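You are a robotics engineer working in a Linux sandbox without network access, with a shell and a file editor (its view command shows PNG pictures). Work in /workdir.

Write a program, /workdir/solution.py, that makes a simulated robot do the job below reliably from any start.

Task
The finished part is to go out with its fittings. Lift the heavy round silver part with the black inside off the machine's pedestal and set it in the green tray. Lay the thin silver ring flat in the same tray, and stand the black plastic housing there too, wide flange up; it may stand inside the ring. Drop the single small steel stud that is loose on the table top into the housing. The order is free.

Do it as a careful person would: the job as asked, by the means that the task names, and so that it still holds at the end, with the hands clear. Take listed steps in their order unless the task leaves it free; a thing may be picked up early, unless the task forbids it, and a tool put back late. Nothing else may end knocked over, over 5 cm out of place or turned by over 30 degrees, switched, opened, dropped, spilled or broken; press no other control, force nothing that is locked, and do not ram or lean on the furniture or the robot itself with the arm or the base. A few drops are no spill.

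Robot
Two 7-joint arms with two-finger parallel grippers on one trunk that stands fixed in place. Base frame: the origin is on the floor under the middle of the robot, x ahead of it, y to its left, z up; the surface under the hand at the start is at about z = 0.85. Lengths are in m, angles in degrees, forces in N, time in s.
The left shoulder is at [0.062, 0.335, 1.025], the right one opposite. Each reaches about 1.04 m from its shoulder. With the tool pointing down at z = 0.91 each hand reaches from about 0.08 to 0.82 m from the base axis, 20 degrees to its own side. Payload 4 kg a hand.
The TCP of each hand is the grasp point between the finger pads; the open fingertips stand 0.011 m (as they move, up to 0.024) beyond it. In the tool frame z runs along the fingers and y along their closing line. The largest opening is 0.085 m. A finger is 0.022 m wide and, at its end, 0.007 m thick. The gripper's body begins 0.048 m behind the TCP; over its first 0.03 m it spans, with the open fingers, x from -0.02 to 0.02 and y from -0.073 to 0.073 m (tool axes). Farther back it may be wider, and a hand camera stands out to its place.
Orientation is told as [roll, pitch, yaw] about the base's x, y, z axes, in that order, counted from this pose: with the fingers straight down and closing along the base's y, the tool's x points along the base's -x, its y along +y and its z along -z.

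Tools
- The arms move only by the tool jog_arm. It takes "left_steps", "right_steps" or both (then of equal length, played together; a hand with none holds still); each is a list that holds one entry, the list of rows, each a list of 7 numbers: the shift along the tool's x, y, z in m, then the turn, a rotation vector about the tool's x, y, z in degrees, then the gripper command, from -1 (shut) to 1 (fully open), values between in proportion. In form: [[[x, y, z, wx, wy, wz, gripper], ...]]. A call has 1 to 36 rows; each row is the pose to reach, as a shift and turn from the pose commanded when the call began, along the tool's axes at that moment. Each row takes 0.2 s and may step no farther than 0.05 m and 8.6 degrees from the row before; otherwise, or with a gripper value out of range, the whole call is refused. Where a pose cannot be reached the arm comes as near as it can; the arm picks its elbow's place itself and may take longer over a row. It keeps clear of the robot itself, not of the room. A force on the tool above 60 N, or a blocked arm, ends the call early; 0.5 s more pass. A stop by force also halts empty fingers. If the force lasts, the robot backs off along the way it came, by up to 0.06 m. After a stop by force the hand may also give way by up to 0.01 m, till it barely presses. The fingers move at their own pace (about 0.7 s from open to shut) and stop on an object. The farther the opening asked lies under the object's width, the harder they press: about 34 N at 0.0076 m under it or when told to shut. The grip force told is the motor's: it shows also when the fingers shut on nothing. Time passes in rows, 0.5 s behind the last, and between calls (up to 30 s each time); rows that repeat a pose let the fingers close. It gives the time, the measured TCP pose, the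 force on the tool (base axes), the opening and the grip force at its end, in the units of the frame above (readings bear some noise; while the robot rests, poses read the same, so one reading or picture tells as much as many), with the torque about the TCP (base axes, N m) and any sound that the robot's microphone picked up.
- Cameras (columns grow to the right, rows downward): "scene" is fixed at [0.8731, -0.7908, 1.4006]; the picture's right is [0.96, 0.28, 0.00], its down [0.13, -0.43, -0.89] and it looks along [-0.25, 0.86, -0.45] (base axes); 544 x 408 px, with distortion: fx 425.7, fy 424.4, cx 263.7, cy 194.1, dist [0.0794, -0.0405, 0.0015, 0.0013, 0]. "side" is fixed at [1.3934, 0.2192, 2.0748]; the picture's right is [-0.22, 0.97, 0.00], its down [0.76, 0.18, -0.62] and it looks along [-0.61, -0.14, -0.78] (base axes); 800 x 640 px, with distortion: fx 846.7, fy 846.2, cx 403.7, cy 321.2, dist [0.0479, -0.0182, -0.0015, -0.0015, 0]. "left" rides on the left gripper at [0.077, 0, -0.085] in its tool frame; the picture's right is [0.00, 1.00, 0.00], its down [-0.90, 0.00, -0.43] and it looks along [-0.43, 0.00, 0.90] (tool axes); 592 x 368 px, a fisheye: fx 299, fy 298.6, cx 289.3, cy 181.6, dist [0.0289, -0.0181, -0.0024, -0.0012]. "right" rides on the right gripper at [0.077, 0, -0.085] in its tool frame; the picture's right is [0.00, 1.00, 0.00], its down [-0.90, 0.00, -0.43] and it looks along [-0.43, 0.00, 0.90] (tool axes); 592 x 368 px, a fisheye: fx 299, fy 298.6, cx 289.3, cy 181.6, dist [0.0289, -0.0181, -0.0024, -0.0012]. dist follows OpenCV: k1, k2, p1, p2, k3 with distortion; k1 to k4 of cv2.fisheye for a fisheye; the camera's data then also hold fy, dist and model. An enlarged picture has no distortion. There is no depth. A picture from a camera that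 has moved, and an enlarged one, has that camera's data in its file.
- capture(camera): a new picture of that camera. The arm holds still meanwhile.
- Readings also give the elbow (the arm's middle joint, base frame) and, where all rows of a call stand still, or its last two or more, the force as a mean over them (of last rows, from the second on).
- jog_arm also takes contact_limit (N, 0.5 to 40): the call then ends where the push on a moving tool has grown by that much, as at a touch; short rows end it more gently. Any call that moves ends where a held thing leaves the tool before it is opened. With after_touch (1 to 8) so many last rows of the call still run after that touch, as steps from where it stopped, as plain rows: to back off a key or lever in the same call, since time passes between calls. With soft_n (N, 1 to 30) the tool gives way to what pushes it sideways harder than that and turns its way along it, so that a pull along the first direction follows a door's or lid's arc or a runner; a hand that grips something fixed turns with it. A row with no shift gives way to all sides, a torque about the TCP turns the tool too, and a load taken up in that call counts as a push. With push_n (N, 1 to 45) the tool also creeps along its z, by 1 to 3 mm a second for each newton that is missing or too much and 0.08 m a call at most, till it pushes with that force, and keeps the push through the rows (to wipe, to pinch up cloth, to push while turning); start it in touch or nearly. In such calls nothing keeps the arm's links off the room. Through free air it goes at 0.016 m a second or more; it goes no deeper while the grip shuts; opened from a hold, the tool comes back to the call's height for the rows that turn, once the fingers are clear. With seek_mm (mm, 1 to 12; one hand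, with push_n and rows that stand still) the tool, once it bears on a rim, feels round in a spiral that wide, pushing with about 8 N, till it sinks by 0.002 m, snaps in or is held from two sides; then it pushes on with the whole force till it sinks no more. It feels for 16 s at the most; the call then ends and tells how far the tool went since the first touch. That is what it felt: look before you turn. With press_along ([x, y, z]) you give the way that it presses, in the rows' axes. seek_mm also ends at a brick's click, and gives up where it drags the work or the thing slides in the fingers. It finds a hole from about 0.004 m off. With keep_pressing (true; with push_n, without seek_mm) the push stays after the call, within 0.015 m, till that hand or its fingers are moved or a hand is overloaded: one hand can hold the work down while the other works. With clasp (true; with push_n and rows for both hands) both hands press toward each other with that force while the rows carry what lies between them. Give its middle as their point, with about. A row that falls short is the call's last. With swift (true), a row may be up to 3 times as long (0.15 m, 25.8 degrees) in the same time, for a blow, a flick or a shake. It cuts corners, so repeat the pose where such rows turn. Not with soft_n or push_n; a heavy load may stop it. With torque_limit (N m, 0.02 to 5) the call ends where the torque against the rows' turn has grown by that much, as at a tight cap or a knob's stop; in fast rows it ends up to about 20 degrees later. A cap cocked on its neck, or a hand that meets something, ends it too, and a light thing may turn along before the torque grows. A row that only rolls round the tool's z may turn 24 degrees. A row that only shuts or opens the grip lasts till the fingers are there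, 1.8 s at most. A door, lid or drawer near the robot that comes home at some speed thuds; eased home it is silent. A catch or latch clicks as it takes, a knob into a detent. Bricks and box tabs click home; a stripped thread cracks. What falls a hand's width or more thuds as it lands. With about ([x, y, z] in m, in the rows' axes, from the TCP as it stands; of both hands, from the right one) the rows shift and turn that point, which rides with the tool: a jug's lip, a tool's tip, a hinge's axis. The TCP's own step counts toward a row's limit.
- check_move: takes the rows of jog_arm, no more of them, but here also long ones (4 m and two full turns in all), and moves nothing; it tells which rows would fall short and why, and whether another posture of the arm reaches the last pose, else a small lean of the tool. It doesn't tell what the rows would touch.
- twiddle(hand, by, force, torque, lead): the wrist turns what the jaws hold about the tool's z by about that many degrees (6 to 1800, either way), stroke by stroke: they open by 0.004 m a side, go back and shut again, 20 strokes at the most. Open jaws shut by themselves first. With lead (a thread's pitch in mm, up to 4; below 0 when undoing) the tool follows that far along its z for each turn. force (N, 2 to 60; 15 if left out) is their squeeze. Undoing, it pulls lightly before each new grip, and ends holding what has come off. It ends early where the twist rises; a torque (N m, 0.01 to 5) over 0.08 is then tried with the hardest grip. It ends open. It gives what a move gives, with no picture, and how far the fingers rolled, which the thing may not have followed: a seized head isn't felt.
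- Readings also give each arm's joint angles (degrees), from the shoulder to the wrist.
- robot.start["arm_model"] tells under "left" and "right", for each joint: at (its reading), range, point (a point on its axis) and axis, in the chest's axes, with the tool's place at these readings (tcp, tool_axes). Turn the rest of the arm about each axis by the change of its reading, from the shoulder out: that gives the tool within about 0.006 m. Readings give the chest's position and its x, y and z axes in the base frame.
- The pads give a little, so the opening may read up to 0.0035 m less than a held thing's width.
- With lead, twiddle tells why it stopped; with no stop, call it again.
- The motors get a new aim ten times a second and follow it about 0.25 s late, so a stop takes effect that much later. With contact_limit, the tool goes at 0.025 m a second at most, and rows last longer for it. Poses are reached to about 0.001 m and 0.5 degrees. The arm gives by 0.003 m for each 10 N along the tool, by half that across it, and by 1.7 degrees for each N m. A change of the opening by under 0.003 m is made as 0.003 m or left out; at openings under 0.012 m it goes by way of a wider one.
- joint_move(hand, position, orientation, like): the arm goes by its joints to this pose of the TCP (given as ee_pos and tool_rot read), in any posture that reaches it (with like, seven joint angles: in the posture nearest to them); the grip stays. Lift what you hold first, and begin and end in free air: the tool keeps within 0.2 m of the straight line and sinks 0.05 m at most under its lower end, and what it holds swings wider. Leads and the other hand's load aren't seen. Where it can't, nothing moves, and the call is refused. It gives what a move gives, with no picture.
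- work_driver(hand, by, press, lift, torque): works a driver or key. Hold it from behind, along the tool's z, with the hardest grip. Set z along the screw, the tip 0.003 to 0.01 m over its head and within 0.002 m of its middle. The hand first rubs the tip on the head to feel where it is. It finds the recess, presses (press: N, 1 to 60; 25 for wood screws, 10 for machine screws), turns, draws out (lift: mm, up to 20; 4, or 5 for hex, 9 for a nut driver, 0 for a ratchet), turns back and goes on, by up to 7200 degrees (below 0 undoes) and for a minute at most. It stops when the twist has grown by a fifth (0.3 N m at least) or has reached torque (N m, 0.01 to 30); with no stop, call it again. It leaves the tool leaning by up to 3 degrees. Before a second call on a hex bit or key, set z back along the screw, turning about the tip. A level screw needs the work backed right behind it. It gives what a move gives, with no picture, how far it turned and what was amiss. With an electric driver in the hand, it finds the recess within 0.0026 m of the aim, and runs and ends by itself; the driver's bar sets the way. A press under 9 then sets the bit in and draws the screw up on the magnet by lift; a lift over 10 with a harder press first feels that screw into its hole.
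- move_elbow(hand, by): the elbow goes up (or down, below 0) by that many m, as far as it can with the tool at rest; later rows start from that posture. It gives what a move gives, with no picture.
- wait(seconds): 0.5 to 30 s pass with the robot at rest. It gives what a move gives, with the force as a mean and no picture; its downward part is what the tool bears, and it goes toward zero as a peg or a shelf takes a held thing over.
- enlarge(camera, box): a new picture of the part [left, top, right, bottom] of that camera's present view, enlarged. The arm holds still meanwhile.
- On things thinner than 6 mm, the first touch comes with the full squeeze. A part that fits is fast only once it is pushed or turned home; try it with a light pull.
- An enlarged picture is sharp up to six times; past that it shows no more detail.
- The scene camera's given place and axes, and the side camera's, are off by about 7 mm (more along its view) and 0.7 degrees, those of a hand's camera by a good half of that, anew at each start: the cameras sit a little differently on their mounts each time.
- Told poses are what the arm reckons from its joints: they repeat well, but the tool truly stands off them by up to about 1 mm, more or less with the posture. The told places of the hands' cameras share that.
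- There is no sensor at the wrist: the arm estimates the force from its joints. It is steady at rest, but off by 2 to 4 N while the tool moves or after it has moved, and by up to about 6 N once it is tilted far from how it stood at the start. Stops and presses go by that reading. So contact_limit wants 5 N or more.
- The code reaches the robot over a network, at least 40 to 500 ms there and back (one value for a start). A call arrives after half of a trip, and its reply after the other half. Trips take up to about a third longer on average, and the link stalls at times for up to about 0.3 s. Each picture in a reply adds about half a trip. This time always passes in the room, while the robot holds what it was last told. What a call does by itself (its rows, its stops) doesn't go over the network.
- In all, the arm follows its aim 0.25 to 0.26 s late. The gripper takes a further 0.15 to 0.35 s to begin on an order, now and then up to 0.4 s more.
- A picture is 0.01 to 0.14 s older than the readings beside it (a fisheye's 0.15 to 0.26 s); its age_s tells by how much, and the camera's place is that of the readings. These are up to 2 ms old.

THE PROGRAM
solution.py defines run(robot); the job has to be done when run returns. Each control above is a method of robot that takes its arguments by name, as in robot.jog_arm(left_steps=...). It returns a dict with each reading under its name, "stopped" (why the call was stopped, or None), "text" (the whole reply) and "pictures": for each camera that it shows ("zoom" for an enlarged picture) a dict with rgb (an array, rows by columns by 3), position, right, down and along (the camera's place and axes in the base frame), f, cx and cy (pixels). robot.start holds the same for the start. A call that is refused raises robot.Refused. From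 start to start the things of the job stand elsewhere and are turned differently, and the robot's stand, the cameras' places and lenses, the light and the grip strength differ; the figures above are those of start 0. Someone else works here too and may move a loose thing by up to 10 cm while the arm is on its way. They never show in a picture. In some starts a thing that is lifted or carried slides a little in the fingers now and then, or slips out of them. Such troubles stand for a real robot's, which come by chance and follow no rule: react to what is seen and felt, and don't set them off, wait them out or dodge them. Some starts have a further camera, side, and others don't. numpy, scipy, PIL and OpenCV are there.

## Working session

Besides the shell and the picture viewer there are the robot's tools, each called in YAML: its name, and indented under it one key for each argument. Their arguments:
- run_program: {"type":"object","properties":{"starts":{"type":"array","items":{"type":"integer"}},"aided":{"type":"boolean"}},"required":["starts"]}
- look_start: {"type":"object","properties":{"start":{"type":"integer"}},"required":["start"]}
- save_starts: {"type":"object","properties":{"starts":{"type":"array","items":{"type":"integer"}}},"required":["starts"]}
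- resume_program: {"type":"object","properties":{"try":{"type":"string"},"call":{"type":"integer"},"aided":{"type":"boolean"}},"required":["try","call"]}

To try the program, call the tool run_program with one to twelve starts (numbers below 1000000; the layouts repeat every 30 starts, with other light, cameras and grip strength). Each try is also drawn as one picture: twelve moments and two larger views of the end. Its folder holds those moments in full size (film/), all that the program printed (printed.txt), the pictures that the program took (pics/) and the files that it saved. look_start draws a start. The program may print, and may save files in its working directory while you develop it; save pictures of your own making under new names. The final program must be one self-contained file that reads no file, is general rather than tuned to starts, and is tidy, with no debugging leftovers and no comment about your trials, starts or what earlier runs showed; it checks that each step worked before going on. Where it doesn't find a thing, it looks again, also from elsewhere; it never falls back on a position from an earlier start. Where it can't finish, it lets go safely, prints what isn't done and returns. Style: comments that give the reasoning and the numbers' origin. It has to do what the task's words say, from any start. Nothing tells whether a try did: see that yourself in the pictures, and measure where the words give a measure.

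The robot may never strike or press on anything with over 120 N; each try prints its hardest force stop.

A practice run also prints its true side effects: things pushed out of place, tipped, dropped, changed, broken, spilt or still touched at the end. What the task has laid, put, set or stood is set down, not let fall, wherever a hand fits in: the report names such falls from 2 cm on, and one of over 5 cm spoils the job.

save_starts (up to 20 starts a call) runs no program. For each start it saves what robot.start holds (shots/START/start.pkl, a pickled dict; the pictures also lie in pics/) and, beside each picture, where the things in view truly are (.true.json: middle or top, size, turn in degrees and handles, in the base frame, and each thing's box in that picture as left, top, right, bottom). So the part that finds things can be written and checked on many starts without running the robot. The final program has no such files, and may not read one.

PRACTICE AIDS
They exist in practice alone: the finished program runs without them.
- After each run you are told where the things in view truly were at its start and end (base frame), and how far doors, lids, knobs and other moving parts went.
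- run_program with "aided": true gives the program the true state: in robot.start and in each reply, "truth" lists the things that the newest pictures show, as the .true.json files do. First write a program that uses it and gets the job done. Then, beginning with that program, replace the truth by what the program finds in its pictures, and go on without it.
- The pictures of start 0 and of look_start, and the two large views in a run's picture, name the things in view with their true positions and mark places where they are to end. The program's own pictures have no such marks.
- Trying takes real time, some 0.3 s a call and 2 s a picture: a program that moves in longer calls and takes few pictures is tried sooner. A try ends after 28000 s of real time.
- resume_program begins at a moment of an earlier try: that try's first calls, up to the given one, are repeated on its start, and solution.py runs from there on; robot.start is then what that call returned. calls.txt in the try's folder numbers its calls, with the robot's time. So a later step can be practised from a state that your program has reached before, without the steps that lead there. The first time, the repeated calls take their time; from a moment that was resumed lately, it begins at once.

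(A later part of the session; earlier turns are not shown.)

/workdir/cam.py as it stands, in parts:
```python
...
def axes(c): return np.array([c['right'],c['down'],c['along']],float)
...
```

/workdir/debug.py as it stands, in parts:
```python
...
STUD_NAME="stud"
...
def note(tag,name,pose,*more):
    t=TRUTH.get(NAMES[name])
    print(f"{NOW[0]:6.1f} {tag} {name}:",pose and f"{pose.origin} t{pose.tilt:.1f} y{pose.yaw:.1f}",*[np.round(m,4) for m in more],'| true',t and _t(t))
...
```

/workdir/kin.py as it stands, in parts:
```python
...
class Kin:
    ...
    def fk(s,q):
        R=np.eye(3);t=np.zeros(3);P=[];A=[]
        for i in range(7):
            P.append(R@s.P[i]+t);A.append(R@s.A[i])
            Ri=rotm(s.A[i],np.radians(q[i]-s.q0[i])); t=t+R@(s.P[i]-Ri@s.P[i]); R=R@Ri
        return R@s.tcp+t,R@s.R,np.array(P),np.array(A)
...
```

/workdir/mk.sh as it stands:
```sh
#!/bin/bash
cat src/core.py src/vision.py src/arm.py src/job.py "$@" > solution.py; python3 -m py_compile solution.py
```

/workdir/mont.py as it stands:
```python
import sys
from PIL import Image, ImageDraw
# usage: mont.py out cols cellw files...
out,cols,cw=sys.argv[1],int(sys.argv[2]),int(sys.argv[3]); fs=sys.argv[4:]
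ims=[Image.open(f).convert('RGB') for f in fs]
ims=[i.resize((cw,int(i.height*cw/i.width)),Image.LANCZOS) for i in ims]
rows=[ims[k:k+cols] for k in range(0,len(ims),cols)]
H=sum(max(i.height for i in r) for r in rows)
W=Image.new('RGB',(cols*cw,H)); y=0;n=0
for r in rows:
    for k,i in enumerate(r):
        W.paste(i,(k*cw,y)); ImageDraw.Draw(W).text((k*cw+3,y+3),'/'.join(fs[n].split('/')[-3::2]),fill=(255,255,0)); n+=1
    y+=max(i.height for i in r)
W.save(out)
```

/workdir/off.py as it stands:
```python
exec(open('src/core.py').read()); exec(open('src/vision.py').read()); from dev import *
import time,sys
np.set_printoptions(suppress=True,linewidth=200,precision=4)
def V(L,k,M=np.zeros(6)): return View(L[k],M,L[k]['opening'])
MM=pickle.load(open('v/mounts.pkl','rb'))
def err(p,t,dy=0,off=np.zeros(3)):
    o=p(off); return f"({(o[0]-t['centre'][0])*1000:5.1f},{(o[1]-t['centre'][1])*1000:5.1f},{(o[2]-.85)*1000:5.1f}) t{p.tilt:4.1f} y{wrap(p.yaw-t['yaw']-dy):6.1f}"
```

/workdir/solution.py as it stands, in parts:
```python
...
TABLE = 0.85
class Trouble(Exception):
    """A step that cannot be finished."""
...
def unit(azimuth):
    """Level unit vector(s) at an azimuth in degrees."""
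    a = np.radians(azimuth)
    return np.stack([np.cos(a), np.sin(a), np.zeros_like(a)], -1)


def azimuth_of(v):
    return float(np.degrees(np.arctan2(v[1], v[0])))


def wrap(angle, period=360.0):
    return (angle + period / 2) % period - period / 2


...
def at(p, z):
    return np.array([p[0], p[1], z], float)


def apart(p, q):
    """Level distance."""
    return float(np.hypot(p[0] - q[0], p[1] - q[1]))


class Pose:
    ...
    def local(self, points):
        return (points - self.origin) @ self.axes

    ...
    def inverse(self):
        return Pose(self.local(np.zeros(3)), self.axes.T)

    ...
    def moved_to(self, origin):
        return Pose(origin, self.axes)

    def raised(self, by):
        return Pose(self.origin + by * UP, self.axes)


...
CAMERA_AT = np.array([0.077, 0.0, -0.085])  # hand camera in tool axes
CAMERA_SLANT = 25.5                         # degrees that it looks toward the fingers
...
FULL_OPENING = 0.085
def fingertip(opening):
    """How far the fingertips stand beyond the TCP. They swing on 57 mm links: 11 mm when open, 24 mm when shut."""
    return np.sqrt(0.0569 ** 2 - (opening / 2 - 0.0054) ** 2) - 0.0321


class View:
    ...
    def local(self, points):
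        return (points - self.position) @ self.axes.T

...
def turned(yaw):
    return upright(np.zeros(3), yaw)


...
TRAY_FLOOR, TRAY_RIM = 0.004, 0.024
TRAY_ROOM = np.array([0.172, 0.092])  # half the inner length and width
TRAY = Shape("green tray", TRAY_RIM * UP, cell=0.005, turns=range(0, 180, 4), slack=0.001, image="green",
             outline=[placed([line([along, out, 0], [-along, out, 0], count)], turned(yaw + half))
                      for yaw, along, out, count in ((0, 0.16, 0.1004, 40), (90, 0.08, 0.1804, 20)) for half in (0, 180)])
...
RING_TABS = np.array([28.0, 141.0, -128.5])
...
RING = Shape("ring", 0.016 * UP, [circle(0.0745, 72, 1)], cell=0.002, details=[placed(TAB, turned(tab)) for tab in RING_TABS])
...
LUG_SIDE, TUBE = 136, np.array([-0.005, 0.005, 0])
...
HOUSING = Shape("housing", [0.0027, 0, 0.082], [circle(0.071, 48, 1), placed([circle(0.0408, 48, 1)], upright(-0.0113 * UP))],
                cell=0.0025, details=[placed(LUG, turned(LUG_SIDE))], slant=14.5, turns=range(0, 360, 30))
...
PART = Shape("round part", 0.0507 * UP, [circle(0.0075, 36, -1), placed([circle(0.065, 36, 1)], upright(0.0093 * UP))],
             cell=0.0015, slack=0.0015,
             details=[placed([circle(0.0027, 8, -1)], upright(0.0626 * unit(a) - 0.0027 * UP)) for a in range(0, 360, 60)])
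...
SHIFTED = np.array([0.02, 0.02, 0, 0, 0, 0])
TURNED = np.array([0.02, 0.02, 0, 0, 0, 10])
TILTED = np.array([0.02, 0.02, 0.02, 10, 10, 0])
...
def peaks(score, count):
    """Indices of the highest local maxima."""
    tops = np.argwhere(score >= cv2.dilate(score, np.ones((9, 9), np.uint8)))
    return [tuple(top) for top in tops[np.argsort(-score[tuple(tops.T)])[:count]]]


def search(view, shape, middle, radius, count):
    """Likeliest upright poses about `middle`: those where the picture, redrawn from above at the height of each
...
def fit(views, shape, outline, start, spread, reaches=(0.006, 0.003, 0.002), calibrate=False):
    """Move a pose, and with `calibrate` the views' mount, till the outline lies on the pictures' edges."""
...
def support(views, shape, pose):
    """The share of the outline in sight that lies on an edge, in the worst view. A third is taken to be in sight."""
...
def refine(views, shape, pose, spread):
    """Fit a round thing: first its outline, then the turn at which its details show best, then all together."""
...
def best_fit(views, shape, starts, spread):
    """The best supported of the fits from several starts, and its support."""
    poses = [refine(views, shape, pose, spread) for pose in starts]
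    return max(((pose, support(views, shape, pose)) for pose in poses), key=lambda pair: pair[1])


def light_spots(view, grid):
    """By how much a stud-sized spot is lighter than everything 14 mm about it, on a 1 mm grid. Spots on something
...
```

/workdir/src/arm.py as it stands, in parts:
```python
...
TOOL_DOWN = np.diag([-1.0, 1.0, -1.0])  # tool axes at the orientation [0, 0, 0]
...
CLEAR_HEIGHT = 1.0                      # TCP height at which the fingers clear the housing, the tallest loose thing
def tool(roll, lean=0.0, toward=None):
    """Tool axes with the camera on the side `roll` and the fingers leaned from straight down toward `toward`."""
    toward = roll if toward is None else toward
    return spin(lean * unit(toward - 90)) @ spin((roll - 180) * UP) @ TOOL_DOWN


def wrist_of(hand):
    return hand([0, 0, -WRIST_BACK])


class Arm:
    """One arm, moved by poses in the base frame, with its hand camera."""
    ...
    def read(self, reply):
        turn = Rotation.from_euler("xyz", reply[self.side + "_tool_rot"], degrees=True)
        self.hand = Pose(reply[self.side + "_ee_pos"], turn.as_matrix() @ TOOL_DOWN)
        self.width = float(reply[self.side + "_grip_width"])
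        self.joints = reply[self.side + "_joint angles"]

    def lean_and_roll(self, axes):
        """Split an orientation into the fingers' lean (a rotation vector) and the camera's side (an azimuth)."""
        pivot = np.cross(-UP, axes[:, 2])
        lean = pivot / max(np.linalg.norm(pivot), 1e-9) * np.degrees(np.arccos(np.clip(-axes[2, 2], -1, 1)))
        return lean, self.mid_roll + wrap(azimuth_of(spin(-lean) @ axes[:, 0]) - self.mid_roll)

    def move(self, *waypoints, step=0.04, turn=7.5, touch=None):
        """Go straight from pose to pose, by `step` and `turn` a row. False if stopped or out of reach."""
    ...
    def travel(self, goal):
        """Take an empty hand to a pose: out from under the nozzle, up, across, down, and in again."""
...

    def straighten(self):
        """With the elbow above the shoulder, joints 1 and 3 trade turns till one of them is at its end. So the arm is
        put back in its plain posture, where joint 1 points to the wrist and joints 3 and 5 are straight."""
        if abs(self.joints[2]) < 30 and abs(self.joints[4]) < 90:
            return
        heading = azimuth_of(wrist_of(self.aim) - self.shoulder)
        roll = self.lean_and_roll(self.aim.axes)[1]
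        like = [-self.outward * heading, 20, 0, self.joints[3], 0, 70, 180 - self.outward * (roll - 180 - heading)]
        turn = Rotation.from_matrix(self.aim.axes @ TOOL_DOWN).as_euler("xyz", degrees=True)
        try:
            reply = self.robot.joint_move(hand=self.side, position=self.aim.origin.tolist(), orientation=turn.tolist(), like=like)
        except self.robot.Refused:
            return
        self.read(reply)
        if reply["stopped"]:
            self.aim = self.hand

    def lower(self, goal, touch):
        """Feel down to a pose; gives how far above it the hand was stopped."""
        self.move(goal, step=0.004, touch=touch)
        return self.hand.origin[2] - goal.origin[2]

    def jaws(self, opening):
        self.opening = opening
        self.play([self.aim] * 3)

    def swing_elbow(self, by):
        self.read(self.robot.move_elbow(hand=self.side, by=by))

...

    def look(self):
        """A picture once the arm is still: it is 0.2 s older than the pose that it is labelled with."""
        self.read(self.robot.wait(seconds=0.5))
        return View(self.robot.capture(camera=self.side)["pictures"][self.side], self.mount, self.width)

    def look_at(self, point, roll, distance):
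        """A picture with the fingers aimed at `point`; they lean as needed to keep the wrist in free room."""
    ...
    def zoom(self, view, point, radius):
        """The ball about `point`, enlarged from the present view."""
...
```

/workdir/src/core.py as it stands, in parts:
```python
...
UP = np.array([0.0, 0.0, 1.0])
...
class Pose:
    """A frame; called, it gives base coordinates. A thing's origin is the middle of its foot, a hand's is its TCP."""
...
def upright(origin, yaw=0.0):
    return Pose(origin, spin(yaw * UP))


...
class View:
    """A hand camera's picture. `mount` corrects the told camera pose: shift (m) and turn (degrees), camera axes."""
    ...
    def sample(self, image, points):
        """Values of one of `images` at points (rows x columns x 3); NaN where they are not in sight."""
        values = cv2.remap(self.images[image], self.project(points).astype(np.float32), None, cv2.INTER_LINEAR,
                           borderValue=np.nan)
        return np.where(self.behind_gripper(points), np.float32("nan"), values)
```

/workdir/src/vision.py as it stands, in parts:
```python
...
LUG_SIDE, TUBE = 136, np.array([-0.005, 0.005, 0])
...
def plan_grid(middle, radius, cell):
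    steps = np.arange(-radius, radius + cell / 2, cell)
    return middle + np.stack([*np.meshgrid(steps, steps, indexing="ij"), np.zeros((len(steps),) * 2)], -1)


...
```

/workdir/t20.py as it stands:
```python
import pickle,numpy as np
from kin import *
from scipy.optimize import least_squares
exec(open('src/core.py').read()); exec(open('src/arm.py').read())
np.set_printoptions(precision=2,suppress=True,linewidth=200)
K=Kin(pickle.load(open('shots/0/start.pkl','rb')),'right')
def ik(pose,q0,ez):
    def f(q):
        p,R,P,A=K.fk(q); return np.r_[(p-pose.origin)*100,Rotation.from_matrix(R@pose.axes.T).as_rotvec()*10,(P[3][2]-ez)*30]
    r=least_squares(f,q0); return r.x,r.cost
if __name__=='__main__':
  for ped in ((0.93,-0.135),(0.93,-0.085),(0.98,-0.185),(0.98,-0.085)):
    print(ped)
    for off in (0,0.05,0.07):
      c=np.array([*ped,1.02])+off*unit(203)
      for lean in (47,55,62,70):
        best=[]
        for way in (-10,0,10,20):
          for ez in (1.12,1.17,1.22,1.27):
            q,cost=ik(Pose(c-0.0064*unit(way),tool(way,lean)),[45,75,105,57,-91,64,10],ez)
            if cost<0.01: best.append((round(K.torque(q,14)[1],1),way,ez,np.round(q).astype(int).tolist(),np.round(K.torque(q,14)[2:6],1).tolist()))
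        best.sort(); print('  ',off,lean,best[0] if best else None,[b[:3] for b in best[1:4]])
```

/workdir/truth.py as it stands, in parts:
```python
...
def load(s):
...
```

```bash
cd /workdir && cp -r src src_v1 && cat > t21.py <<'E'
from t20 import *
def ik3(pose,q0,j3):
    def f(q):
        p,R,P,A=K.fk(q); return np.r_[(p-pose.origin)*100,Rotation.from_matrix(R@pose.axes.T).as_rotvec()*10,(q[2]-j3)*.1]
    return least_squares(f,q0).x
for pose in (Pose([0.66,-0.11,1.10],tool(0,40)),Pose([0.70,-0.11,1.10],tool(0,40)),Pose([0.62,-0.11,1.10],tool(0,30))):
    a=ik3(pose,[30,10,0,80,20,50,-30],0)
    for j3 in (30,45,60):
        b=ik3(pose,a+[30,10,j3,0,-20,0,0],j3)
        d=np.array([K.fk(a+s*(b-a))[0]-pose.origin for s in np.linspace(0,1,11)])
        print(a.round(),b.round(),K.fk(b)[2][3],np.abs(d).max(0).round(3))
# the way from the machine to the tray
for way in (0,20,35,50):
  for ez in (1.17,1.25,1.33,1.38):
    q,c=ik(Pose([0.62,-0.16,1.05],tool(way,47)),[70,60,100,100,-80,60,30],ez); print(way,ez,q.round(),round(c,3),K.fk(q)[2][3])
print(K.P,K.q0)
E
python3 t21.py
python3 - <<'E'
import os;os.chdir('/workdir')
exec(open('off.py').read())
import json
from PIL import Image
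for n in ('201_zoom','206_zoom'):
    d=json.load(open(f'runs/028_start0/pics/{n}.json')); d['rgb']=np.array(Image.open(f'runs/028_start0/pics/{n}.png').convert('RGB'))
    v=View(d,np.array([0.0002,0.0032,0.0022,0.0026,0.0814,0.2799]),0.085)
    h=upright([0.4217,0.086,0.854],25.9)
    g=plan_grid(h(TUBE+0.012*UP),0.04,0.001); l=v.sample('light',g); b=cv2.GaussianBlur(l,(11,11),2.75)
    print(n,np.nanmedian(l),np.nanmax(b),np.unravel_index(np.nanargmax(b),b.shape))
    print(np.round(b[::8,::8],1))
E
```

```text
[ 29.  21.   0.  83.  27.  42. -43.] [ 49.  23.  30.  84.   7.  39. -28.] [ 0.17 -0.21  1.41] [0.   0.   0.01]
[ 29.  21.   0.  83.  27.  42. -43.] [ 58.  25.  45.  84.  -6.  39. -19.] [ 0.16 -0.18  1.4 ] [0.   0.   0.02]
[ 29.  21.   0.  83.  27.  42. -43.] [ 66.  29.  60.  85. -20.  41.  -8.] [ 0.15 -0.14  1.39] [0.01 0.01 0.04]
[ 26.  26.   0.  76.  24.  44. -39.] [ 45.  27.  30.  77.   1.  41. -23.] [ 0.2 -0.2  1.4] [0.   0.   0.01]
[ 26.  26.   0.  76.  24.  44. -39.] [ 53.  30.  45.  77. -13.  42. -13.] [ 0.2  -0.16  1.39] [0.   0.   0.02]
[ 26.  26.   0.  76.  24.  44. -39.] [ 60.  34.  60.  77. -28.  45.  -2.] [ 0.19 -0.13  1.37] [0.01 0.01 0.04]
[ 28.  21.  -0.  78.  17.  55. -35.] [ 48.  22.  30.  79.   0.  54. -23.] [ 0.17 -0.21  1.41] [0.   0.   0.01]
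[ 28.  21.  -0.  78.  17.  55. -35.] [ 57.  24.  45.  79.  -9.  54. -16.] [ 0.16 -0.19  1.41] [0.   0.   0.01]
[ 28.  21.  -0.  78.  17.  55. -35.] [ 65.  28.  60.  80. -20.  56.  -7.] [ 0.15 -0.15  1.39] [0.   0.01 0.03]
0 1.17 [ 75.  69. 119. 109. -92.  73.  44.] 0.0 [0.18 0.05 1.17]
0 1.25 [ 80.  57. 107. 109. -84.  56.  44.] 0.0 [0.13 0.02 1.25]
0 1.33 [ 83.  43.  93. 109. -72.  37.  40.] 0.0 [ 0.11 -0.04  1.33]
0 1.38 [ 81.  32.  80. 109. -55.  23.  27.] 0.0 [ 0.11 -0.11  1.38]
20 1.17 [  64.   69.  120.  112. -104.   94.   69.] 0.0 [0.25 0.02 1.17]
20 1.25 [ 69.  57. 109. 112. -97.  77.  73.] 0.0 [ 0.2  -0.    1.25]
20 1.33 [ 73.  43.  96. 112. -90.  58.  75.] 0.0 [ 0.16 -0.06  1.33]
20 1.38 [ 72.  32.  84. 112. -83.  43.  75.] 0.0 [ 0.14 -0.12  1.38]
35 1.17 [  54.   69.  118.  109. -109.  109.   83.] 0.0 [ 0.3  -0.02  1.17]
35 1.25 [  59.   57.  107.  109. -100.   93.   88.] 0.0 [ 0.25 -0.03  1.25]
35 1.33 [ 61.  43.  93. 109. -92.  74.  91.] 0.0 [ 0.21 -0.08  1.33]
35 1.38 [ 59.  32.  79. 109. -85.  59.  91.] 0.0 [ 0.18 -0.14  1.38]
50 1.17 [  45.   69.  115.  102. -113.  121.   94.] 0.0 [ 0.35 -0.06  1.17]
50 1.25 [  49.   57.  102.  102. -101.  105.  100.] 0.0 [ 0.3  -0.07  1.25]
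50 1.33 [ 49.  43.  86. 102. -91.  86. 103.] 0.0 [ 0.26 -0.12  1.33]
50 1.38 [ 44.  32.  68. 102. -82.  71. 102.] 0.0 [ 0.23 -0.18  1.38]
[[ 0.06 -0.33  0.9 ]
 [ 0.06 -0.33  1.02]
 [ 0.08 -0.33  1.23]
 [ 0.09 -0.32  1.44]
 [ 0.26 -0.2   1.49]
 [ 0.35 -0.15  1.51]
 [ 0.35 -0.15  1.34]] [ 31.82   4.19  -0.58  73.99   0.09 101.79 147.62]
201_zoom 3.6894166 4.8525662 (np.int64(48), np.int64(22))
[[3.8 3.7 3.6 3.7 4.2 4.6 4.7 4.6 4.6 4.6 4.6]
 [3.4 3.2 3.3 3.5 3.7 3.9 4.5 4.7 4.7 4.6 4.6]
 [3.2 3.1 3.6 3.8 3.7 3.4 3.6 4.5 4.7 4.7 4.6]
 [3.1 3.3 3.8 3.7 3.4 2.9 2.9 3.4 4.4 4.7 4.7]
 [3.  3.4 3.3 3.  2.9 2.8 2.8 2.9 3.2 4.7 4.7]
 [3.4 3.4 3.  2.9 3.  2.9 2.8 2.8 2.9 4.4 4.7]
 [3.6 4.4 4.  4.8 4.  3.  2.9 2.9 2.9 4.1 4.7]
 [3.7 4.2 3.6 4.  4.  3.1 2.9 2.8 2.8 4.1 4.7]
 [3.8 3.8 4.5 4.4 4.3 3.7 2.8 2.8 3.  4.5 4.6]
 [3.9 3.8 3.8 4.3 4.3 4.1 2.9 2.9 4.  4.6 4.6]
 [4.  3.9 3.8 3.8 3.9 3.9 3.2 3.9 4.3 4.6 4.6]]
206_zoom 3.5882616 4.953835 (np.int64(48), np.int64(24))
[[4.4 4.4 4.2 3.7 3.7 3.7 3.6 3.7 4.3 4.4 4.5]
 [4.3 4.  3.5 3.7 3.9 3.9 4.  3.9 3.6 4.1 4.5]
 [3.8 3.5 3.8 4.  3.9 3.4 3.8 4.1 4.1 3.6 3.9]
 [3.6 3.6 3.8 3.8 3.4 3.  2.9 3.5 4.  3.8 3.5]
 [3.6 3.5 3.4 3.1 3.  2.9 2.9 2.8 2.8 3.1 3.3]
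 [3.8 3.4 3.2 3.3 3.2 2.9 2.9 2.8 2.7 2.7 2.9]
 [4.  4.4 3.6 5.  4.  3.  2.9 2.9 2.8 2.7 2.9]
 [4.1 4.3 3.5 4.3 4.  3.  2.9 2.9 2.8 2.7 3.3]
 [4.2 4.  4.6 4.7 4.5 3.6 2.9 2.8 2.7 3.  3.4]
 [4.4 4.1 4.  4.4 4.5 4.1 2.9 2.8 3.  3.5 3.8]
 [3.5 4.3 4.1 3.9 4.  4.  3.1 3.1 3.4 3.7 4.3]]
```

```bash
cd /workdir && python3 mont.py v/m1.png 3 500 runs/028_start0/pics/201_zoom.png runs/028_start0/pics/206_zoom.png runs/028_start0/pics/205_right.png
```

```text
(no output)
```

View /workdir/v/m1.png

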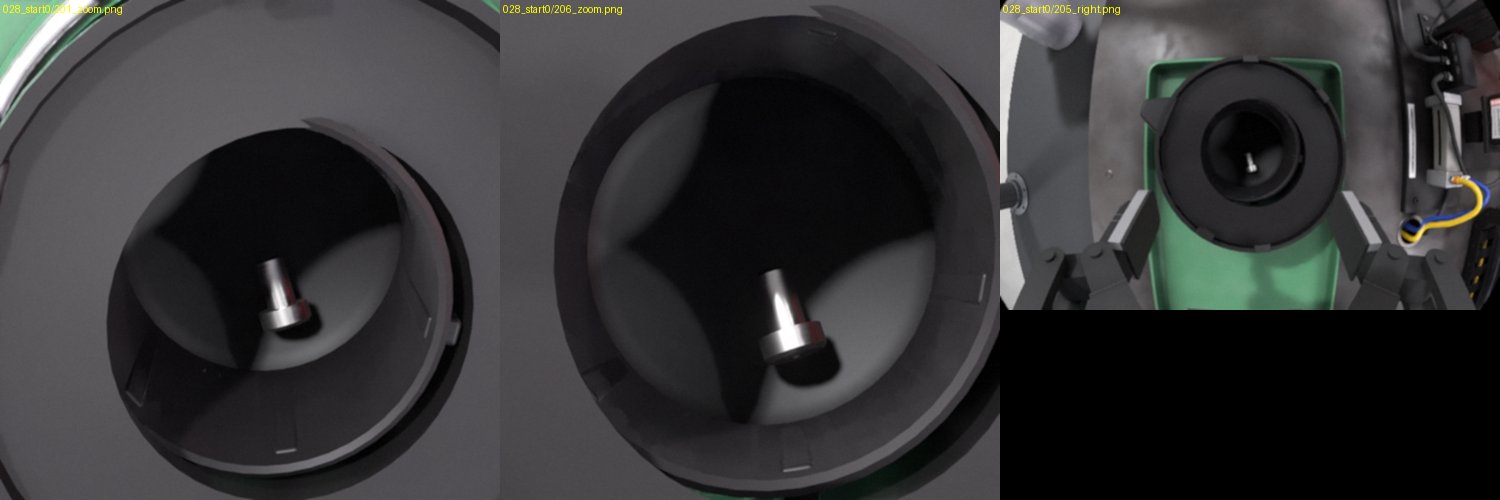

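```bash
cd /workdir && python3 - <<'E'
import re
s=open('src/arm.py').read()
s=s.replace('''        self.joints = reply[self.side + "_joint angles"]
''','''        self.joints, self.elbow = reply[self.side + "_joint angles"], reply[self.side + "_elbow"]
''')
old=s[s.index('    def straighten(self):'):s.index('        turn = Rotation.from_matrix(self.aim.axes @ TOOL_DOWN)')]
new='''    def straighten(self, swing=0):
        """With the elbow above the shoulder, joints 1 and 3 trade turns till one of them is at its end. So the arm is
        put back in its plain posture, where joint 1 points to the wrist and joints 3 and 5 are straight, or in one
        with the elbow `swing` degrees inward of that."""
        if abs(self.joints[2] - swing) < 30 and abs(self.joints[4]) < 90:
            return
        reach = wrist_of(self.aim) - self.shoulder
        heading, bend = azimuth_of(reach), self.joints[3]
        upper = np.degrees(np.arctan2(np.hypot(*reach[:2]), reach[2])) - bend / 2
        roll = self.lean_and_roll(self.aim.axes)[1]
        like = [0.7 * swing - self.outward * heading, upper, swing, bend, 0, 70, 180 - self.outward * (roll - 180 - heading)]
'''
s=s.replace(old,new)
old=s[s.index('    def swing_elbow(self, by):'):s.index('    def look(self):')]
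new='''    def holds(self):
        """Whether there is something between the fingers, once they have had time to shut."""
        if self.opening > 0:
            return False
        self.jaws(0)
        return self.width > 0.003

    def swing_elbow(self, height):
        self.read(self.robot.move_elbow(hand=self.side, by=float(height - self.elbow[2])))

    def stand_by(self):
        """Wait high up on the arm's own side, with the tray in view. What is still held is first put down."""
        if self.holds():
            self.lower(self.aim.moved_to(at(self.aim.origin, TABLE + 0.027)), touch=7)
            self.jaws(self.width + 0.008)
            self.move(self.aim.raised(0.06), step=0.01)
        self.opening = FULL_OPENING
        self.travel(Pose([0.33, 0.36 * self.outward, 1.17], tool(180, 20, toward=-90 * self.outward)))

'''
s=s.replace(old,new)
open('src/arm.py','w').write(s)
E
cat > src/job.py <<'E'
# ---------------------------------------------------------------------------------------------------- the job

ATTEMPTS = 5
FAR, NEAR = 0.27, 0.16  # from the TCP to what is looked at
# The tray is 0.344 long inside. The ring (0.168 across) with the housing in it takes one half, the part (0.15) the other.
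RING_RADIUS, PART_RADIUS = 0.084, 0.075
RING_PLACE, PART_PLACE = np.array([0.082, 0, TRAY_FLOOR]), np.array([-0.089, 0, TRAY_FLOOR])
CARRY = 0.046            # a thing's foot is carried this far over the table: 22 mm over the tray's rim, and no long fall
MACHINE, PEDESTAL = 0.73, 0.962  # the x at which the machine begins, and the height of its pedestal
HUB, HUB_LEAN = 0.04 * UP, 47    # where the fingers hold the part's hub; leaned more, they lie on its rim and miss it
HOMEWARD = 203           # the azimuth from the pedestal along which the load on the right shoulder falls fastest


def best_sighting(view, shape, middle, radius):
    """The thing's pose in one picture, or None."""
    pose, share = best_fit([view], shape, search(view, shape, middle, radius, 3), TILTED)
    note("sighting", shape.name, pose, share)
    return pose if share > 0.5 else None


def tray_in(view, middle):
    """The tray's pose in one picture, with its x toward the robot's left, or None."""
    tray = fit([view], TRAY, TRAY.whole, search(view, TRAY, at(middle, TABLE), 0.22, 1)[0], TURNED, (0.012, 0.006, 0.003))
    return upright(tray.origin, tray.yaw % 180) if support([view], TRAY, tray) > 0.3 else None


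def unmoved(view, shape, pose):
    seen = fit([view], shape, shape.whole, pose, SHIFTED)
    note("unmoved", shape.name, seen, round(support([view], shape, seen), 2), round(apart(seen.origin, pose.origin), 4))
    return apart(seen.origin, pose.origin) < 0.005 and support([view], shape, seen) > 0.4


def hoses_inside(views, ring):
    """Whether both views show yellow hose within the ring."""
    inside = plan_grid(ring(RING.middle), 0.068, 0.001)
    yellow = np.min([view.sample("yellow", inside) for view in views], 0) > 0.25
    return np.any(yellow & (np.linalg.norm(inside - ring(RING.middle), axis=-1) < 0.068))


def without_yaw(pose):
    """A round thing's pose, tilted as it is but not turned."""
    return pose @ turned(-pose.yaw)


class Job:
    def __init__(self, robot):
        self.right, self.left = Arm(robot, "right"), Arm(robot, "left")
        self.tray = None
        self.poses = {}       # where each thing was last
        self.pedestal = None

    def other(self, arm):
        return self.left if arm is self.right else self.right

    # ------------------------------------------------------------------------------------------------ the tray

    def calibrate(self, arm):
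        """Find the tray and how the hand's camera sits, from four views at different turns and heights."""
        self.other(arm).stand_by()
        for spot in ([0.36, 0], [0.36, 0.12 * arm.outward], [0.44, -0.08 * arm.outward]):
            views = [arm.look_at(at(spot, TABLE + TRAY_RIM), 180, FAR)]
            tray = tray_in(views[0], spot)
            if tray is None:
                continue
            views.append(arm.look_at(tray([-0.11 * arm.outward, -0.04, TRAY_RIM]), 180, 0.13))
            views.append(arm.look_at(tray([0.13 * arm.outward, 0, TRAY_RIM]), arm.rolls[0], 0.09))
            views.append(arm.look_at(tray([0, 0.03, TRAY_RIM]), arm.rolls[1], FAR))
            tray = fit(views, TRAY, TRAY.whole, tray, TURNED, (0.016, 0.008, 0.004, 0.002, 0.002), calibrate=True)
            note("calibrated", TRAY.name, tray, views[0].mount, support(views, TRAY, tray))
            if support(views, TRAY, tray) > 0.75:
                arm.mount, self.tray = views[0].mount, tray
                return
        raise Trouble("the green tray was not found")

    def watch_tray(self, arm):
        """Follow the tray if green shows well outside it. The view is from afar, so small differences are left alone."""
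        view = arm.look()
        grid = plan_grid(self.tray(TRAY.middle), 0.3, 0.002)
        stray = np.sum((view.sample("green", grid) > 0.25) & (self.wall_distance(grid) > 0.03))
        if stray > 100:
            self.tray = tray_in(view, self.tray.origin) or self.tray
            note("watch", TRAY.name, self.tray, stray)

    def wall_distance(self, points):
        """Level distance from the middle of the tray's 8 mm wall; below zero inside."""
        beyond = np.abs(self.tray.local(points)[..., :2]) - (TRAY_ROOM + 0.004)
        return np.linalg.norm(np.maximum(beyond, 0), axis=-1) + np.minimum(beyond.max(-1), 0)

    def floor_under(self, point):
        return PEDESTAL if point[0] > MACHINE else TABLE + TRAY_FLOOR * (self.wall_distance(point) < 0)

    def squeeze(self, hand, opening):
        """By how much the fingertips come nearer than 4 mm to the tray's wall."""
        corners = [[x, side * (opening / 2 + y), fingertip(opening)] for x in (-0.011, 0.011) for y in (0, 0.008) for side in (-1, 1)]
        return max(0.008 - np.abs(self.wall_distance(hand(corners))).min(), 0)

    def in_tray(self, pose, radius):
        return pose.tilt < 0.1 and self.wall_distance(pose.origin) < -radius

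    # ------------------------------------------------------------------------------------------------ finding

    def measure(self, views, shape, guess):
        """A thing's pose from enlarged views, or None. What is level within the fit's scatter counts as level."""
        middle = guess(shape.middle)
        starts = [guess] + [upright(at(middle, self.floor_under(middle)), yaw) for yaw in shape.turns[::3]]
        pose, share = best_fit(views, shape, [best_fit(views, shape, starts, TILTED)[0]], TILTED)
        note("measured", shape.name, pose, share)
        if share < 0.6:
            return None
        floor = self.floor_under(pose.origin)
        if pose.tilt < 4.5 and abs(pose.origin[2] - floor) < 0.007:
            pose = fit(views, shape, shape.whole, upright(at(pose(shape.middle), floor), pose.yaw), SHIFTED)
        self.poses[shape] = pose
        if shape is RING and hoses_inside(views, pose):
            raise Trouble("the ring lies round hoses that go into the table, and cannot be taken without undoing them")
        return pose

    def find(self, arm, shape, spots):
        """Look where the thing was last, then about the spots, each from two sides; measure it from close by."""
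        last = [self.poses[shape].origin] if shape in self.poses and self.poses[shape].origin[0] < MACHINE else []
        for spot in last + spots:
            for roll in arm.rolls[::-1]:
                guess = best_sighting(arm.look_at(at(spot, TABLE) + shape.middle, roll, FAR), shape, at(spot, TABLE), 0.22)
                if guess:
                    middle = guess(shape.middle)
                    pose = self.measure([arm.zoom(arm.look_at(middle, r, NEAR), middle, 0.11) for r in arm.rolls], shape, guess)
                    if pose:
                        return pose
        raise Trouble(f"the {shape.name} was not found")

    # ------------------------------------------------------------------------------------------------ handling

    def grasp(self, arm, hand, opening, hover, widths, short=0.005):
        """Come down from `hover` over the pose `hand`, or to a touch at most `short` above it, and shut. False, with
        the fingers open and clear again, if they do not stop at a width within `widths`."""
        if arm.lower(hand, touch=7) < short:
            arm.jaws(0)
            if widths[0] < arm.width < widths[1]:
                return True
            arm.jaws(opening)
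        arm.move(hand.raised(hover), step=0.01)
        return False

    def pick(self, arm, hand, opening, hover, widths, still_there, short=0.005):
        """Go to a thing, see that nobody has moved it meanwhile, and grasp it."""
        arm.opening = opening
        return arm.travel(hand.raised(hover)) and still_there(arm.look()) and self.grasp(arm, hand, opening, hover, widths, short)

    def carry(self, arm, *hands):
        """Move gently with a thing in the fingers. False if it is gone or the hand was stopped."""
        held = arm.width
        return arm.move(*hands, step=0.015, turn=4) and arm.width > held / 2

    def in_hand(self, arm, shape, grip):
        """The grip as it is now, since things slide in the fingers."""
        expected = arm.hand @ grip.inverse()
        views = [arm.zoom(arm.look(), expected(shape.middle), 0.1)]
        pose, share = best_fit(views, shape, [refine(views, shape, expected, TILTED)], TILTED)
        note("in hand", shape.name, pose, share, pose(shape.middle) - expected(shape.middle))
        return pose.inverse() @ arm.hand if share > 0.55 else grip

    def set_down(self, arm, shape, grip, opening, rise, touch=8):
        """Set down what is held, straight below the hand, and take the fingers up and away."""
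        if arm.holds():
            foot = (arm.aim @ grip.inverse()).origin
            arm.lower(arm.aim.raised(self.floor_under(foot) - foot[2]), touch)
            arm.jaws(opening)
        self.poses[shape] = arm.hand @ grip.inverse()
        arm.move(arm.aim.raised(rise), step=0.01)

    # ------------------------------------------------------------------------------------------------ ring

    def ring_grip(self, side):
        """Across the wall, right down to its foot and leaning out like the domed wall: so the ring hangs level."""
        axes = tool(side - 90, 11, toward=side)
        return Pose(0.079 * unit(side) + 0.003 * UP - fingertip(0.025) * axes[:, 2], axes)

    def lay_ring(self):
        arm = self.right
        self.left.stand_by()
        for _ in range(ATTEMPTS):
            ring = self.find(arm, RING, [[0.58, -0.18], [0.42, -0.33], self.tray.origin])
            self.watch_tray(self.left)
            if self.in_tray(ring, RING_RADIUS - 0.002) and self.tray.local(ring.origin)[0] > RING_PLACE[0] - 0.007:
                return

            # The side toward the robot keeps the hand off the machine; tabs and the tray's wall are in the way.
            def cost(way):
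                on_tab = np.abs(wrap(way - ring.yaw - RING_TABS)).min() < 20
                return abs(way - 195) + 1000 * on_tab + 2e4 * self.squeeze(ring @ self.ring_grip(way - ring.yaw), 0.025)

            side = min(range(100, 276, 3), key=cost) - ring.yaw
            grip = self.ring_grip(side)
            if not self.pick(arm, ring @ grip, 0.025, 0.036, (0.004, 0.013), lambda view: unmoved(view, RING, ring)):
                continue

            # In the tray the outer finger has room only toward the middle.
            def goal():
                return upright(at(self.tray(RING_PLACE), TABLE + CARRY), min(self.tray.yaw + 160, 270) - side)

            lifted = upright(at(ring.origin, TABLE + CARRY), ring.yaw)
            beside = goal().moved_to([goal().origin[0], min(ring.origin[1], goal().origin[1]), TABLE + CARRY])
            if self.carry(arm, lifted @ grip) and self.carry(arm, beside @ grip, goal() @ grip):
                self.watch_tray(self.left)
                self.in_hand(arm, RING, grip)
                self.carry(arm, goal() @ grip)
            self.set_down(arm, RING, grip, 0.025, 0.036)
        raise Trouble("the ring does not lie in the tray")

    # ------------------------------------------------------------------------------------------------ housing

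    def stand_housing(self):
        arm = self.left
        self.right.stand_by()
        for _ in range(ATTEMPTS):
            housing = self.find(arm, HOUSING, [[0.40, 0.32], self.tray.origin, [0.35, 0.48]])
            self.watch_tray(self.right)
            if self.in_tray(housing, 0.04) and self.tray.local(housing.origin)[0] > RING_PLACE[0] - 0.008:
                return
            # One finger in the bore, one outside the rim, where the flange runs level across them.
            roll = 180 + housing.yaw % 180
            grip = Pose([0, -0.053, 0.065], tool(roll - housing.yaw))
            if not self.pick(arm, housing @ grip, 0.06, 0.075, (0.025, 0.05), lambda view: unmoved(view, HOUSING, housing)):
                continue
            # Its lug would stand in the part's way, so it is turned off the tray's middle.
            turn = min((t for t in np.arange(180, 360, 5) - roll if abs(wrap(housing.yaw + LUG_SIDE + t - self.tray.yaw)) < 115), key=abs)

            def goal():
                return upright(at(self.tray(RING_PLACE + [0.005, 0, 0]), TABLE + CARRY), housing.yaw + turn)

            lifted = upright(at(housing.origin, TABLE + CARRY), housing.yaw)
            if self.carry(arm, lifted @ grip) and self.carry(arm, goal() @ grip):
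                self.watch_tray(self.right)
                self.in_hand(arm, HOUSING, grip)
                self.carry(arm, goal() @ grip)
            self.set_down(arm, HOUSING, grip, 0.06, 0.075)
        raise Trouble("the housing does not stand in the tray")

    # ------------------------------------------------------------------------------------------------ stud

    def open_table(self, points):
        """Where a loose stud can be: not on the machine, its hoses and sensors, the tray's rim, or the other things."""
        x, y = points[..., 0], points[..., 1]
        free = (x < MACHINE) & ((x < 0.56) | (y < -0.09)) & (np.abs(self.wall_distance(points)) > 0.008)
        for shape, pose in self.poses.items():
            free &= np.linalg.norm((points - pose.origin)[..., :2], axis=-1) > shape.radius + 0.02
        return free

    def find_stud(self, spots):
        """The stud's head: a light spot that two close views agree on, and that stands off the surface."""
        arm = self.right
        for spot in spots:
            for roll in arm.rolls:
                grid = plan_grid(at(spot, TABLE + 0.012), 0.25, 0.001)
                score = light_spots(arm.look_at(at(spot, TABLE), roll, FAR), grid) * self.open_table(grid)
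                for peak in peaks(score, 2):
                    note("spot", STUD_NAME, upright(grid[peak]), score[peak])
                    head = self.measure_stud(grid[peak]) if score[peak] > 0.15 else None
                    if head is not None:
                        return head
        raise Trouble("the stud was not found")

    def measure_stud(self, guess):
        arm, floor = self.right, self.floor_under(guess)
        views = [arm.zoom(arm.look_at(guess, roll, 0.13), guess, 0.05) for roll in arm.rolls]
        found = []
        for height in np.arange(-0.004, 0.03, 0.002):
            grid = plan_grid(at(guess, floor + height), 0.04, 0.001)
            score = np.sqrt(np.prod([np.maximum(light_spots(view, grid), 0) for view in views], 0))
            found += [(score[peak], grid[peak]) for peak in peaks(score, 1)]
        score, head = max(found, key=lambda f: f[0])
        note("stud", STUD_NAME, upright(head), score)
        return head if score > 0.15 and 0.003 < head[2] - floor < 0.025 else None

    def stud_inside(self):
        """Look straight down the housing's tube for something small and light on its floor."""
        arm, floor = self.right, self.poses[HOUSING](TUBE + 0.012 * UP)
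        axes = tool(90, CAMERA_SLANT)
        arm.opening = FULL_OPENING
        arm.travel(Pose(floor + 0.25 * UP - axes @ CAMERA_AT, axes))
        grid = plan_grid(floor, 0.045, 0.001)
        light = cv2.GaussianBlur(arm.zoom(arm.look(), floor, 0.05).sample("light", grid), (5, 5), 1.2)
        small = cv2.morphologyEx(np.nan_to_num(light), cv2.MORPH_TOPHAT, cv2.getStructuringElement(cv2.MORPH_ELLIPSE, (17, 17)))
        score = np.sort(small[np.linalg.norm(grid - floor, axis=-1) < 0.03])[-30]
        note("inside", STUD_NAME, None, score)
        return score > 0.4

    def drop_stud(self):
        arm = self.right
        if HOUSING not in self.poses or self.poses[HOUSING].tilt > 20:
            raise Trouble("the stud has no standing housing to go into")
        self.left.stand_by()
        self.stud_inside()  # DEV
        spots = [[0.42, -0.28], [0.42, -0.48], [0.52, -0.12], self.tray(PART_PLACE)]
        for _ in range(ATTEMPTS):
            head = self.find_stud(spots)
            hands = [Pose(at(head, self.floor_under(head) + 0.0265), tool(roll)) for roll in (90, 0, 45, 135)]
            hand = min(hands, key=lambda hand: self.squeeze(hand, 0.05))

            def still_there(view):
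                return light_spots(view, plan_grid(head, 0.025, 0.001))[21:30, 21:30].max() > 0.1

            if not self.pick(arm, hand, 0.05, 0.036, (0.004, 0.024), still_there):
                continue
            # It is carried low as far as it can be, so that it would not bounce away if it slipped.
            housing = self.poses[HOUSING]
            beside = hand.moved_to(at(housing.origin - 0.17 * self.tray.axes[:, 0], TABLE + 0.06))
            above = hand.moved_to(at(housing([0, 0, 0.06] + TUBE / 2), CLEAR_HEIGHT))
            arrived = self.carry(arm, hand.moved_to(at(head, TABLE + 0.06)), beside, beside.moved_to(at(beside.origin, CLEAR_HEIGHT)), above)
            if arrived and unmoved(arm.look(), HOUSING, housing):
                if arm.lower(above.moved_to(at(above.origin, housing.origin[2] + 0.067)), touch=7) < 0.015:
                    arm.jaws(0.028)
                arm.move(above, step=0.01)
            spots = [arm.hand.origin] + spots
            if arm.holds():  # the housing is not where it was: put the stud by and find the housing anew
                self.carry(arm, beside.moved_to(at(beside.origin, CLEAR_HEIGHT)))
                arm.stand_by()
                self.stand_housing()
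                self.left.stand_by()
            elif self.stud_inside():
                return
        raise Trouble("the stud is not in the housing")

    # ------------------------------------------------------------------------------------------------ part
    # The pedestal stands so far out that only leaning fingers reach it, and the shoulder cannot quite lift the part there.
    # The shoulder is loaded least with the elbow swung inward, down to 1.18 m.

    def find_on_machine(self):
        """The part's pose on the machine, or None."""
        arm = self.right

        def look(point, back):
            arm.move(Pose(at(point - np.array([back, 0, 0]), 1.09), tool(0, HUB_LEAN)))
            return arm.look()

        arm.opening = FULL_OPENING
        if arm.aim.origin[0] < MACHINE:
            arm.travel(Pose([0.66, -0.11, 1.10], tool(0, 40)))
            arm.straighten(swing=45)
        for spot in np.array([[0.94, -0.11, PEDESTAL], [0.86, -0.12, PEDESTAL], [0.98, -0.15, PEDESTAL]]):
            view = look(spot, 0.14)
            guess = best_sighting(view, PART, spot, 0.14)
            if guess and guess.origin[0] > MACHINE:
                middle = guess(PART.middle)
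                views = [arm.zoom(view, middle, 0.1)]
                views.append(arm.zoom(look(middle, 0.07), middle, 0.1))
                part = self.measure(views, PART, guess)
                if part:
                    arm.swing_elbow(1.18)
                    self.pedestal = part.origin if self.pedestal is None else self.pedestal
                    return part
        self.leave_machine()
        return None

    def leave_machine(self):
        """Straight back over the cable chain; then the fingers turn left, so that the wrist stays bent as the elbow
        comes up. False if the part is lost on the way."""
        arm = self.right
        _, y, z = arm.aim.origin
        held = self.carry(arm, Pose([0.75, y, z], tool(0, HUB_LEAN)), Pose([0.62, y, z], tool(35, HUB_LEAN)))
        if arm.aim.origin[0] < MACHINE:
            arm.swing_elbow(1.38)
        return held

    def slide_part(self, part):
        """Where the hub is out of reach, take the part by its right wall and slide it to the front of the pedestal."""
        arm = self.right
        hand = Pose(part.origin + 0.0645 * unit(-102) - 0.004 * unit(-12) + 0.038 * UP, tool(-12, 52))
        arm.jaws(0.03)
        arm.move(hand.raised(0.049), step=0.02)
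        if self.grasp(arm, hand, 0.03, 0.049, (0.012, 0.028), short=0.02):
            arm.move(arm.aim.moved_to(arm.aim.origin + self.pedestal + 0.052 * unit(HOMEWARD) - part.origin), step=0.004)
            arm.jaws(0.03)
            arm.move(arm.aim.raised(0.038), step=0.01)

    def lift_off_machine(self, grip):
        """Keep pulling upward. While the hand does not follow, slide the part to the pedestal's edge (65 mm from its
        middle), and from there on also lean the hand further, which brings the wrist nearer to the shoulder."""
        arm = self.right
        top, lean, stuck = arm.hand.origin[2] + 0.042, HUB_LEAN + (arm.hand @ grip.inverse()).tilt, False
        for _ in range(20):
            to_edge = 0.055 - apart((arm.hand @ grip.inverse()).origin, self.pedestal)
            shift = stuck * np.clip(to_edge, 0.005, 0.025) * unit(HOMEWARD)
            lean = min(lean + 2.6 * (stuck and to_edge < 0.005), 70)
            arm.move(Pose(at(arm.aim.origin + shift, arm.hand.origin[2] + 0.012), tool(0, lean)), step=0.006)
            stuck = arm.hand.origin[2] < arm.aim.origin[2] - 0.005
            if arm.width < 0.05 or arm.hand.origin[2] > top:
                break
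        return arm.width > 0.05 and not stuck

    def way_to(self, point):
        """The azimuth of the leaning fingers that keeps the wrist 0.42 m ahead, with room to bend."""
        return 0 if point[0] > MACHINE else np.degrees(np.arccos(np.clip((point[0] - 0.42) / 0.226, -1, 0.82)))

    def set_part(self):
        arm = self.right
        self.left.stand_by()
        on_machine = True
        for _ in range(ATTEMPTS + 1):
            part = on_machine and self.find_on_machine() or self.find(arm, PART, [[0.6, -0.15], self.tray.origin])
            part, on_machine = without_yaw(part), part.origin[0] > MACHINE
            self.watch_tray(self.left)
            if self.in_tray(part, PART_RADIUS - 0.002):
                return
            if part.origin[0] > 0.955:
                self.slide_part(part)
                continue

            # The fingers come down till they touch the spokes, 11 mm above this grip.
            way = self.way_to(part.origin)
            hand = part @ Pose(0.038 * UP - 0.0064 * unit(way), tool(way, HUB_LEAN))
            if on_machine:
                arm.jaws(0.069)
                held = arm.move(hand.raised(0.045), step=0.02) and self.grasp(arm, hand, 0.069, 0.045, (0.059, 0.066), short=0.016)
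            else:
                held = self.pick(arm, hand, 0.069, 0.055, (0.059, 0.066), lambda view: unmoved(view, PART, part), short=0.016)
            if not held:
                continue
            grip = part.inverse() @ arm.hand
            if on_machine:
                held = self.lift_off_machine(grip) and self.leave_machine()

            def hand_over(point):
                hand = Pose(np.zeros(3), tool(self.way_to(point), HUB_LEAN))
                return hand.moved_to(at(point, TABLE + CARRY) + HUB - (hand @ grip.inverse())(HUB))

            # It goes in over the tray's free end, a little short of its place, and is looked at there.
            if held and self.carry(arm, hand_over((arm.aim @ grip.inverse())(HUB)), hand_over(self.tray(PART_PLACE - [0.016, 0, 0]))):
                self.watch_tray(self.left)
                grip = self.in_hand(arm, PART, grip)
                self.carry(arm, hand_over(self.tray(PART_PLACE)))
            self.set_down(arm, PART, grip, 0.072, 0.06, touch=22)
            on_machine = self.poses[PART].origin[0] > MACHINE - 0.05
        raise Trouble("the round part is not in the tray")


def run(robot):
    job = Job(robot)

    def attempt(step, *arguments):
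        try:
            step(*arguments)
            return True
        except (Trouble, robot.Refused) as trouble:
            print("Not done:", trouble)
            return False

    if attempt(job.calibrate, job.left) and attempt(job.calibrate, job.right):
        for step in (job.lay_ring, job.stand_housing, job.drop_stud, job.set_part):
            attempt(step)
    for arm in (job.right, job.left):
        attempt(arm.stand_by)
E
cat > x4.py <<'E'

def _run(robot):
    job=Job(robot)
    job.calibrate(job.right)
    try: job.set_part()
    except Trouble as t: print(t)
    job.right.stand_by()
E
./mk.sh debug.py x4.py; grep -n "def best_sighting" solution.py
```

```text
492:def best_sighting(view, shape, middle, radius):
```

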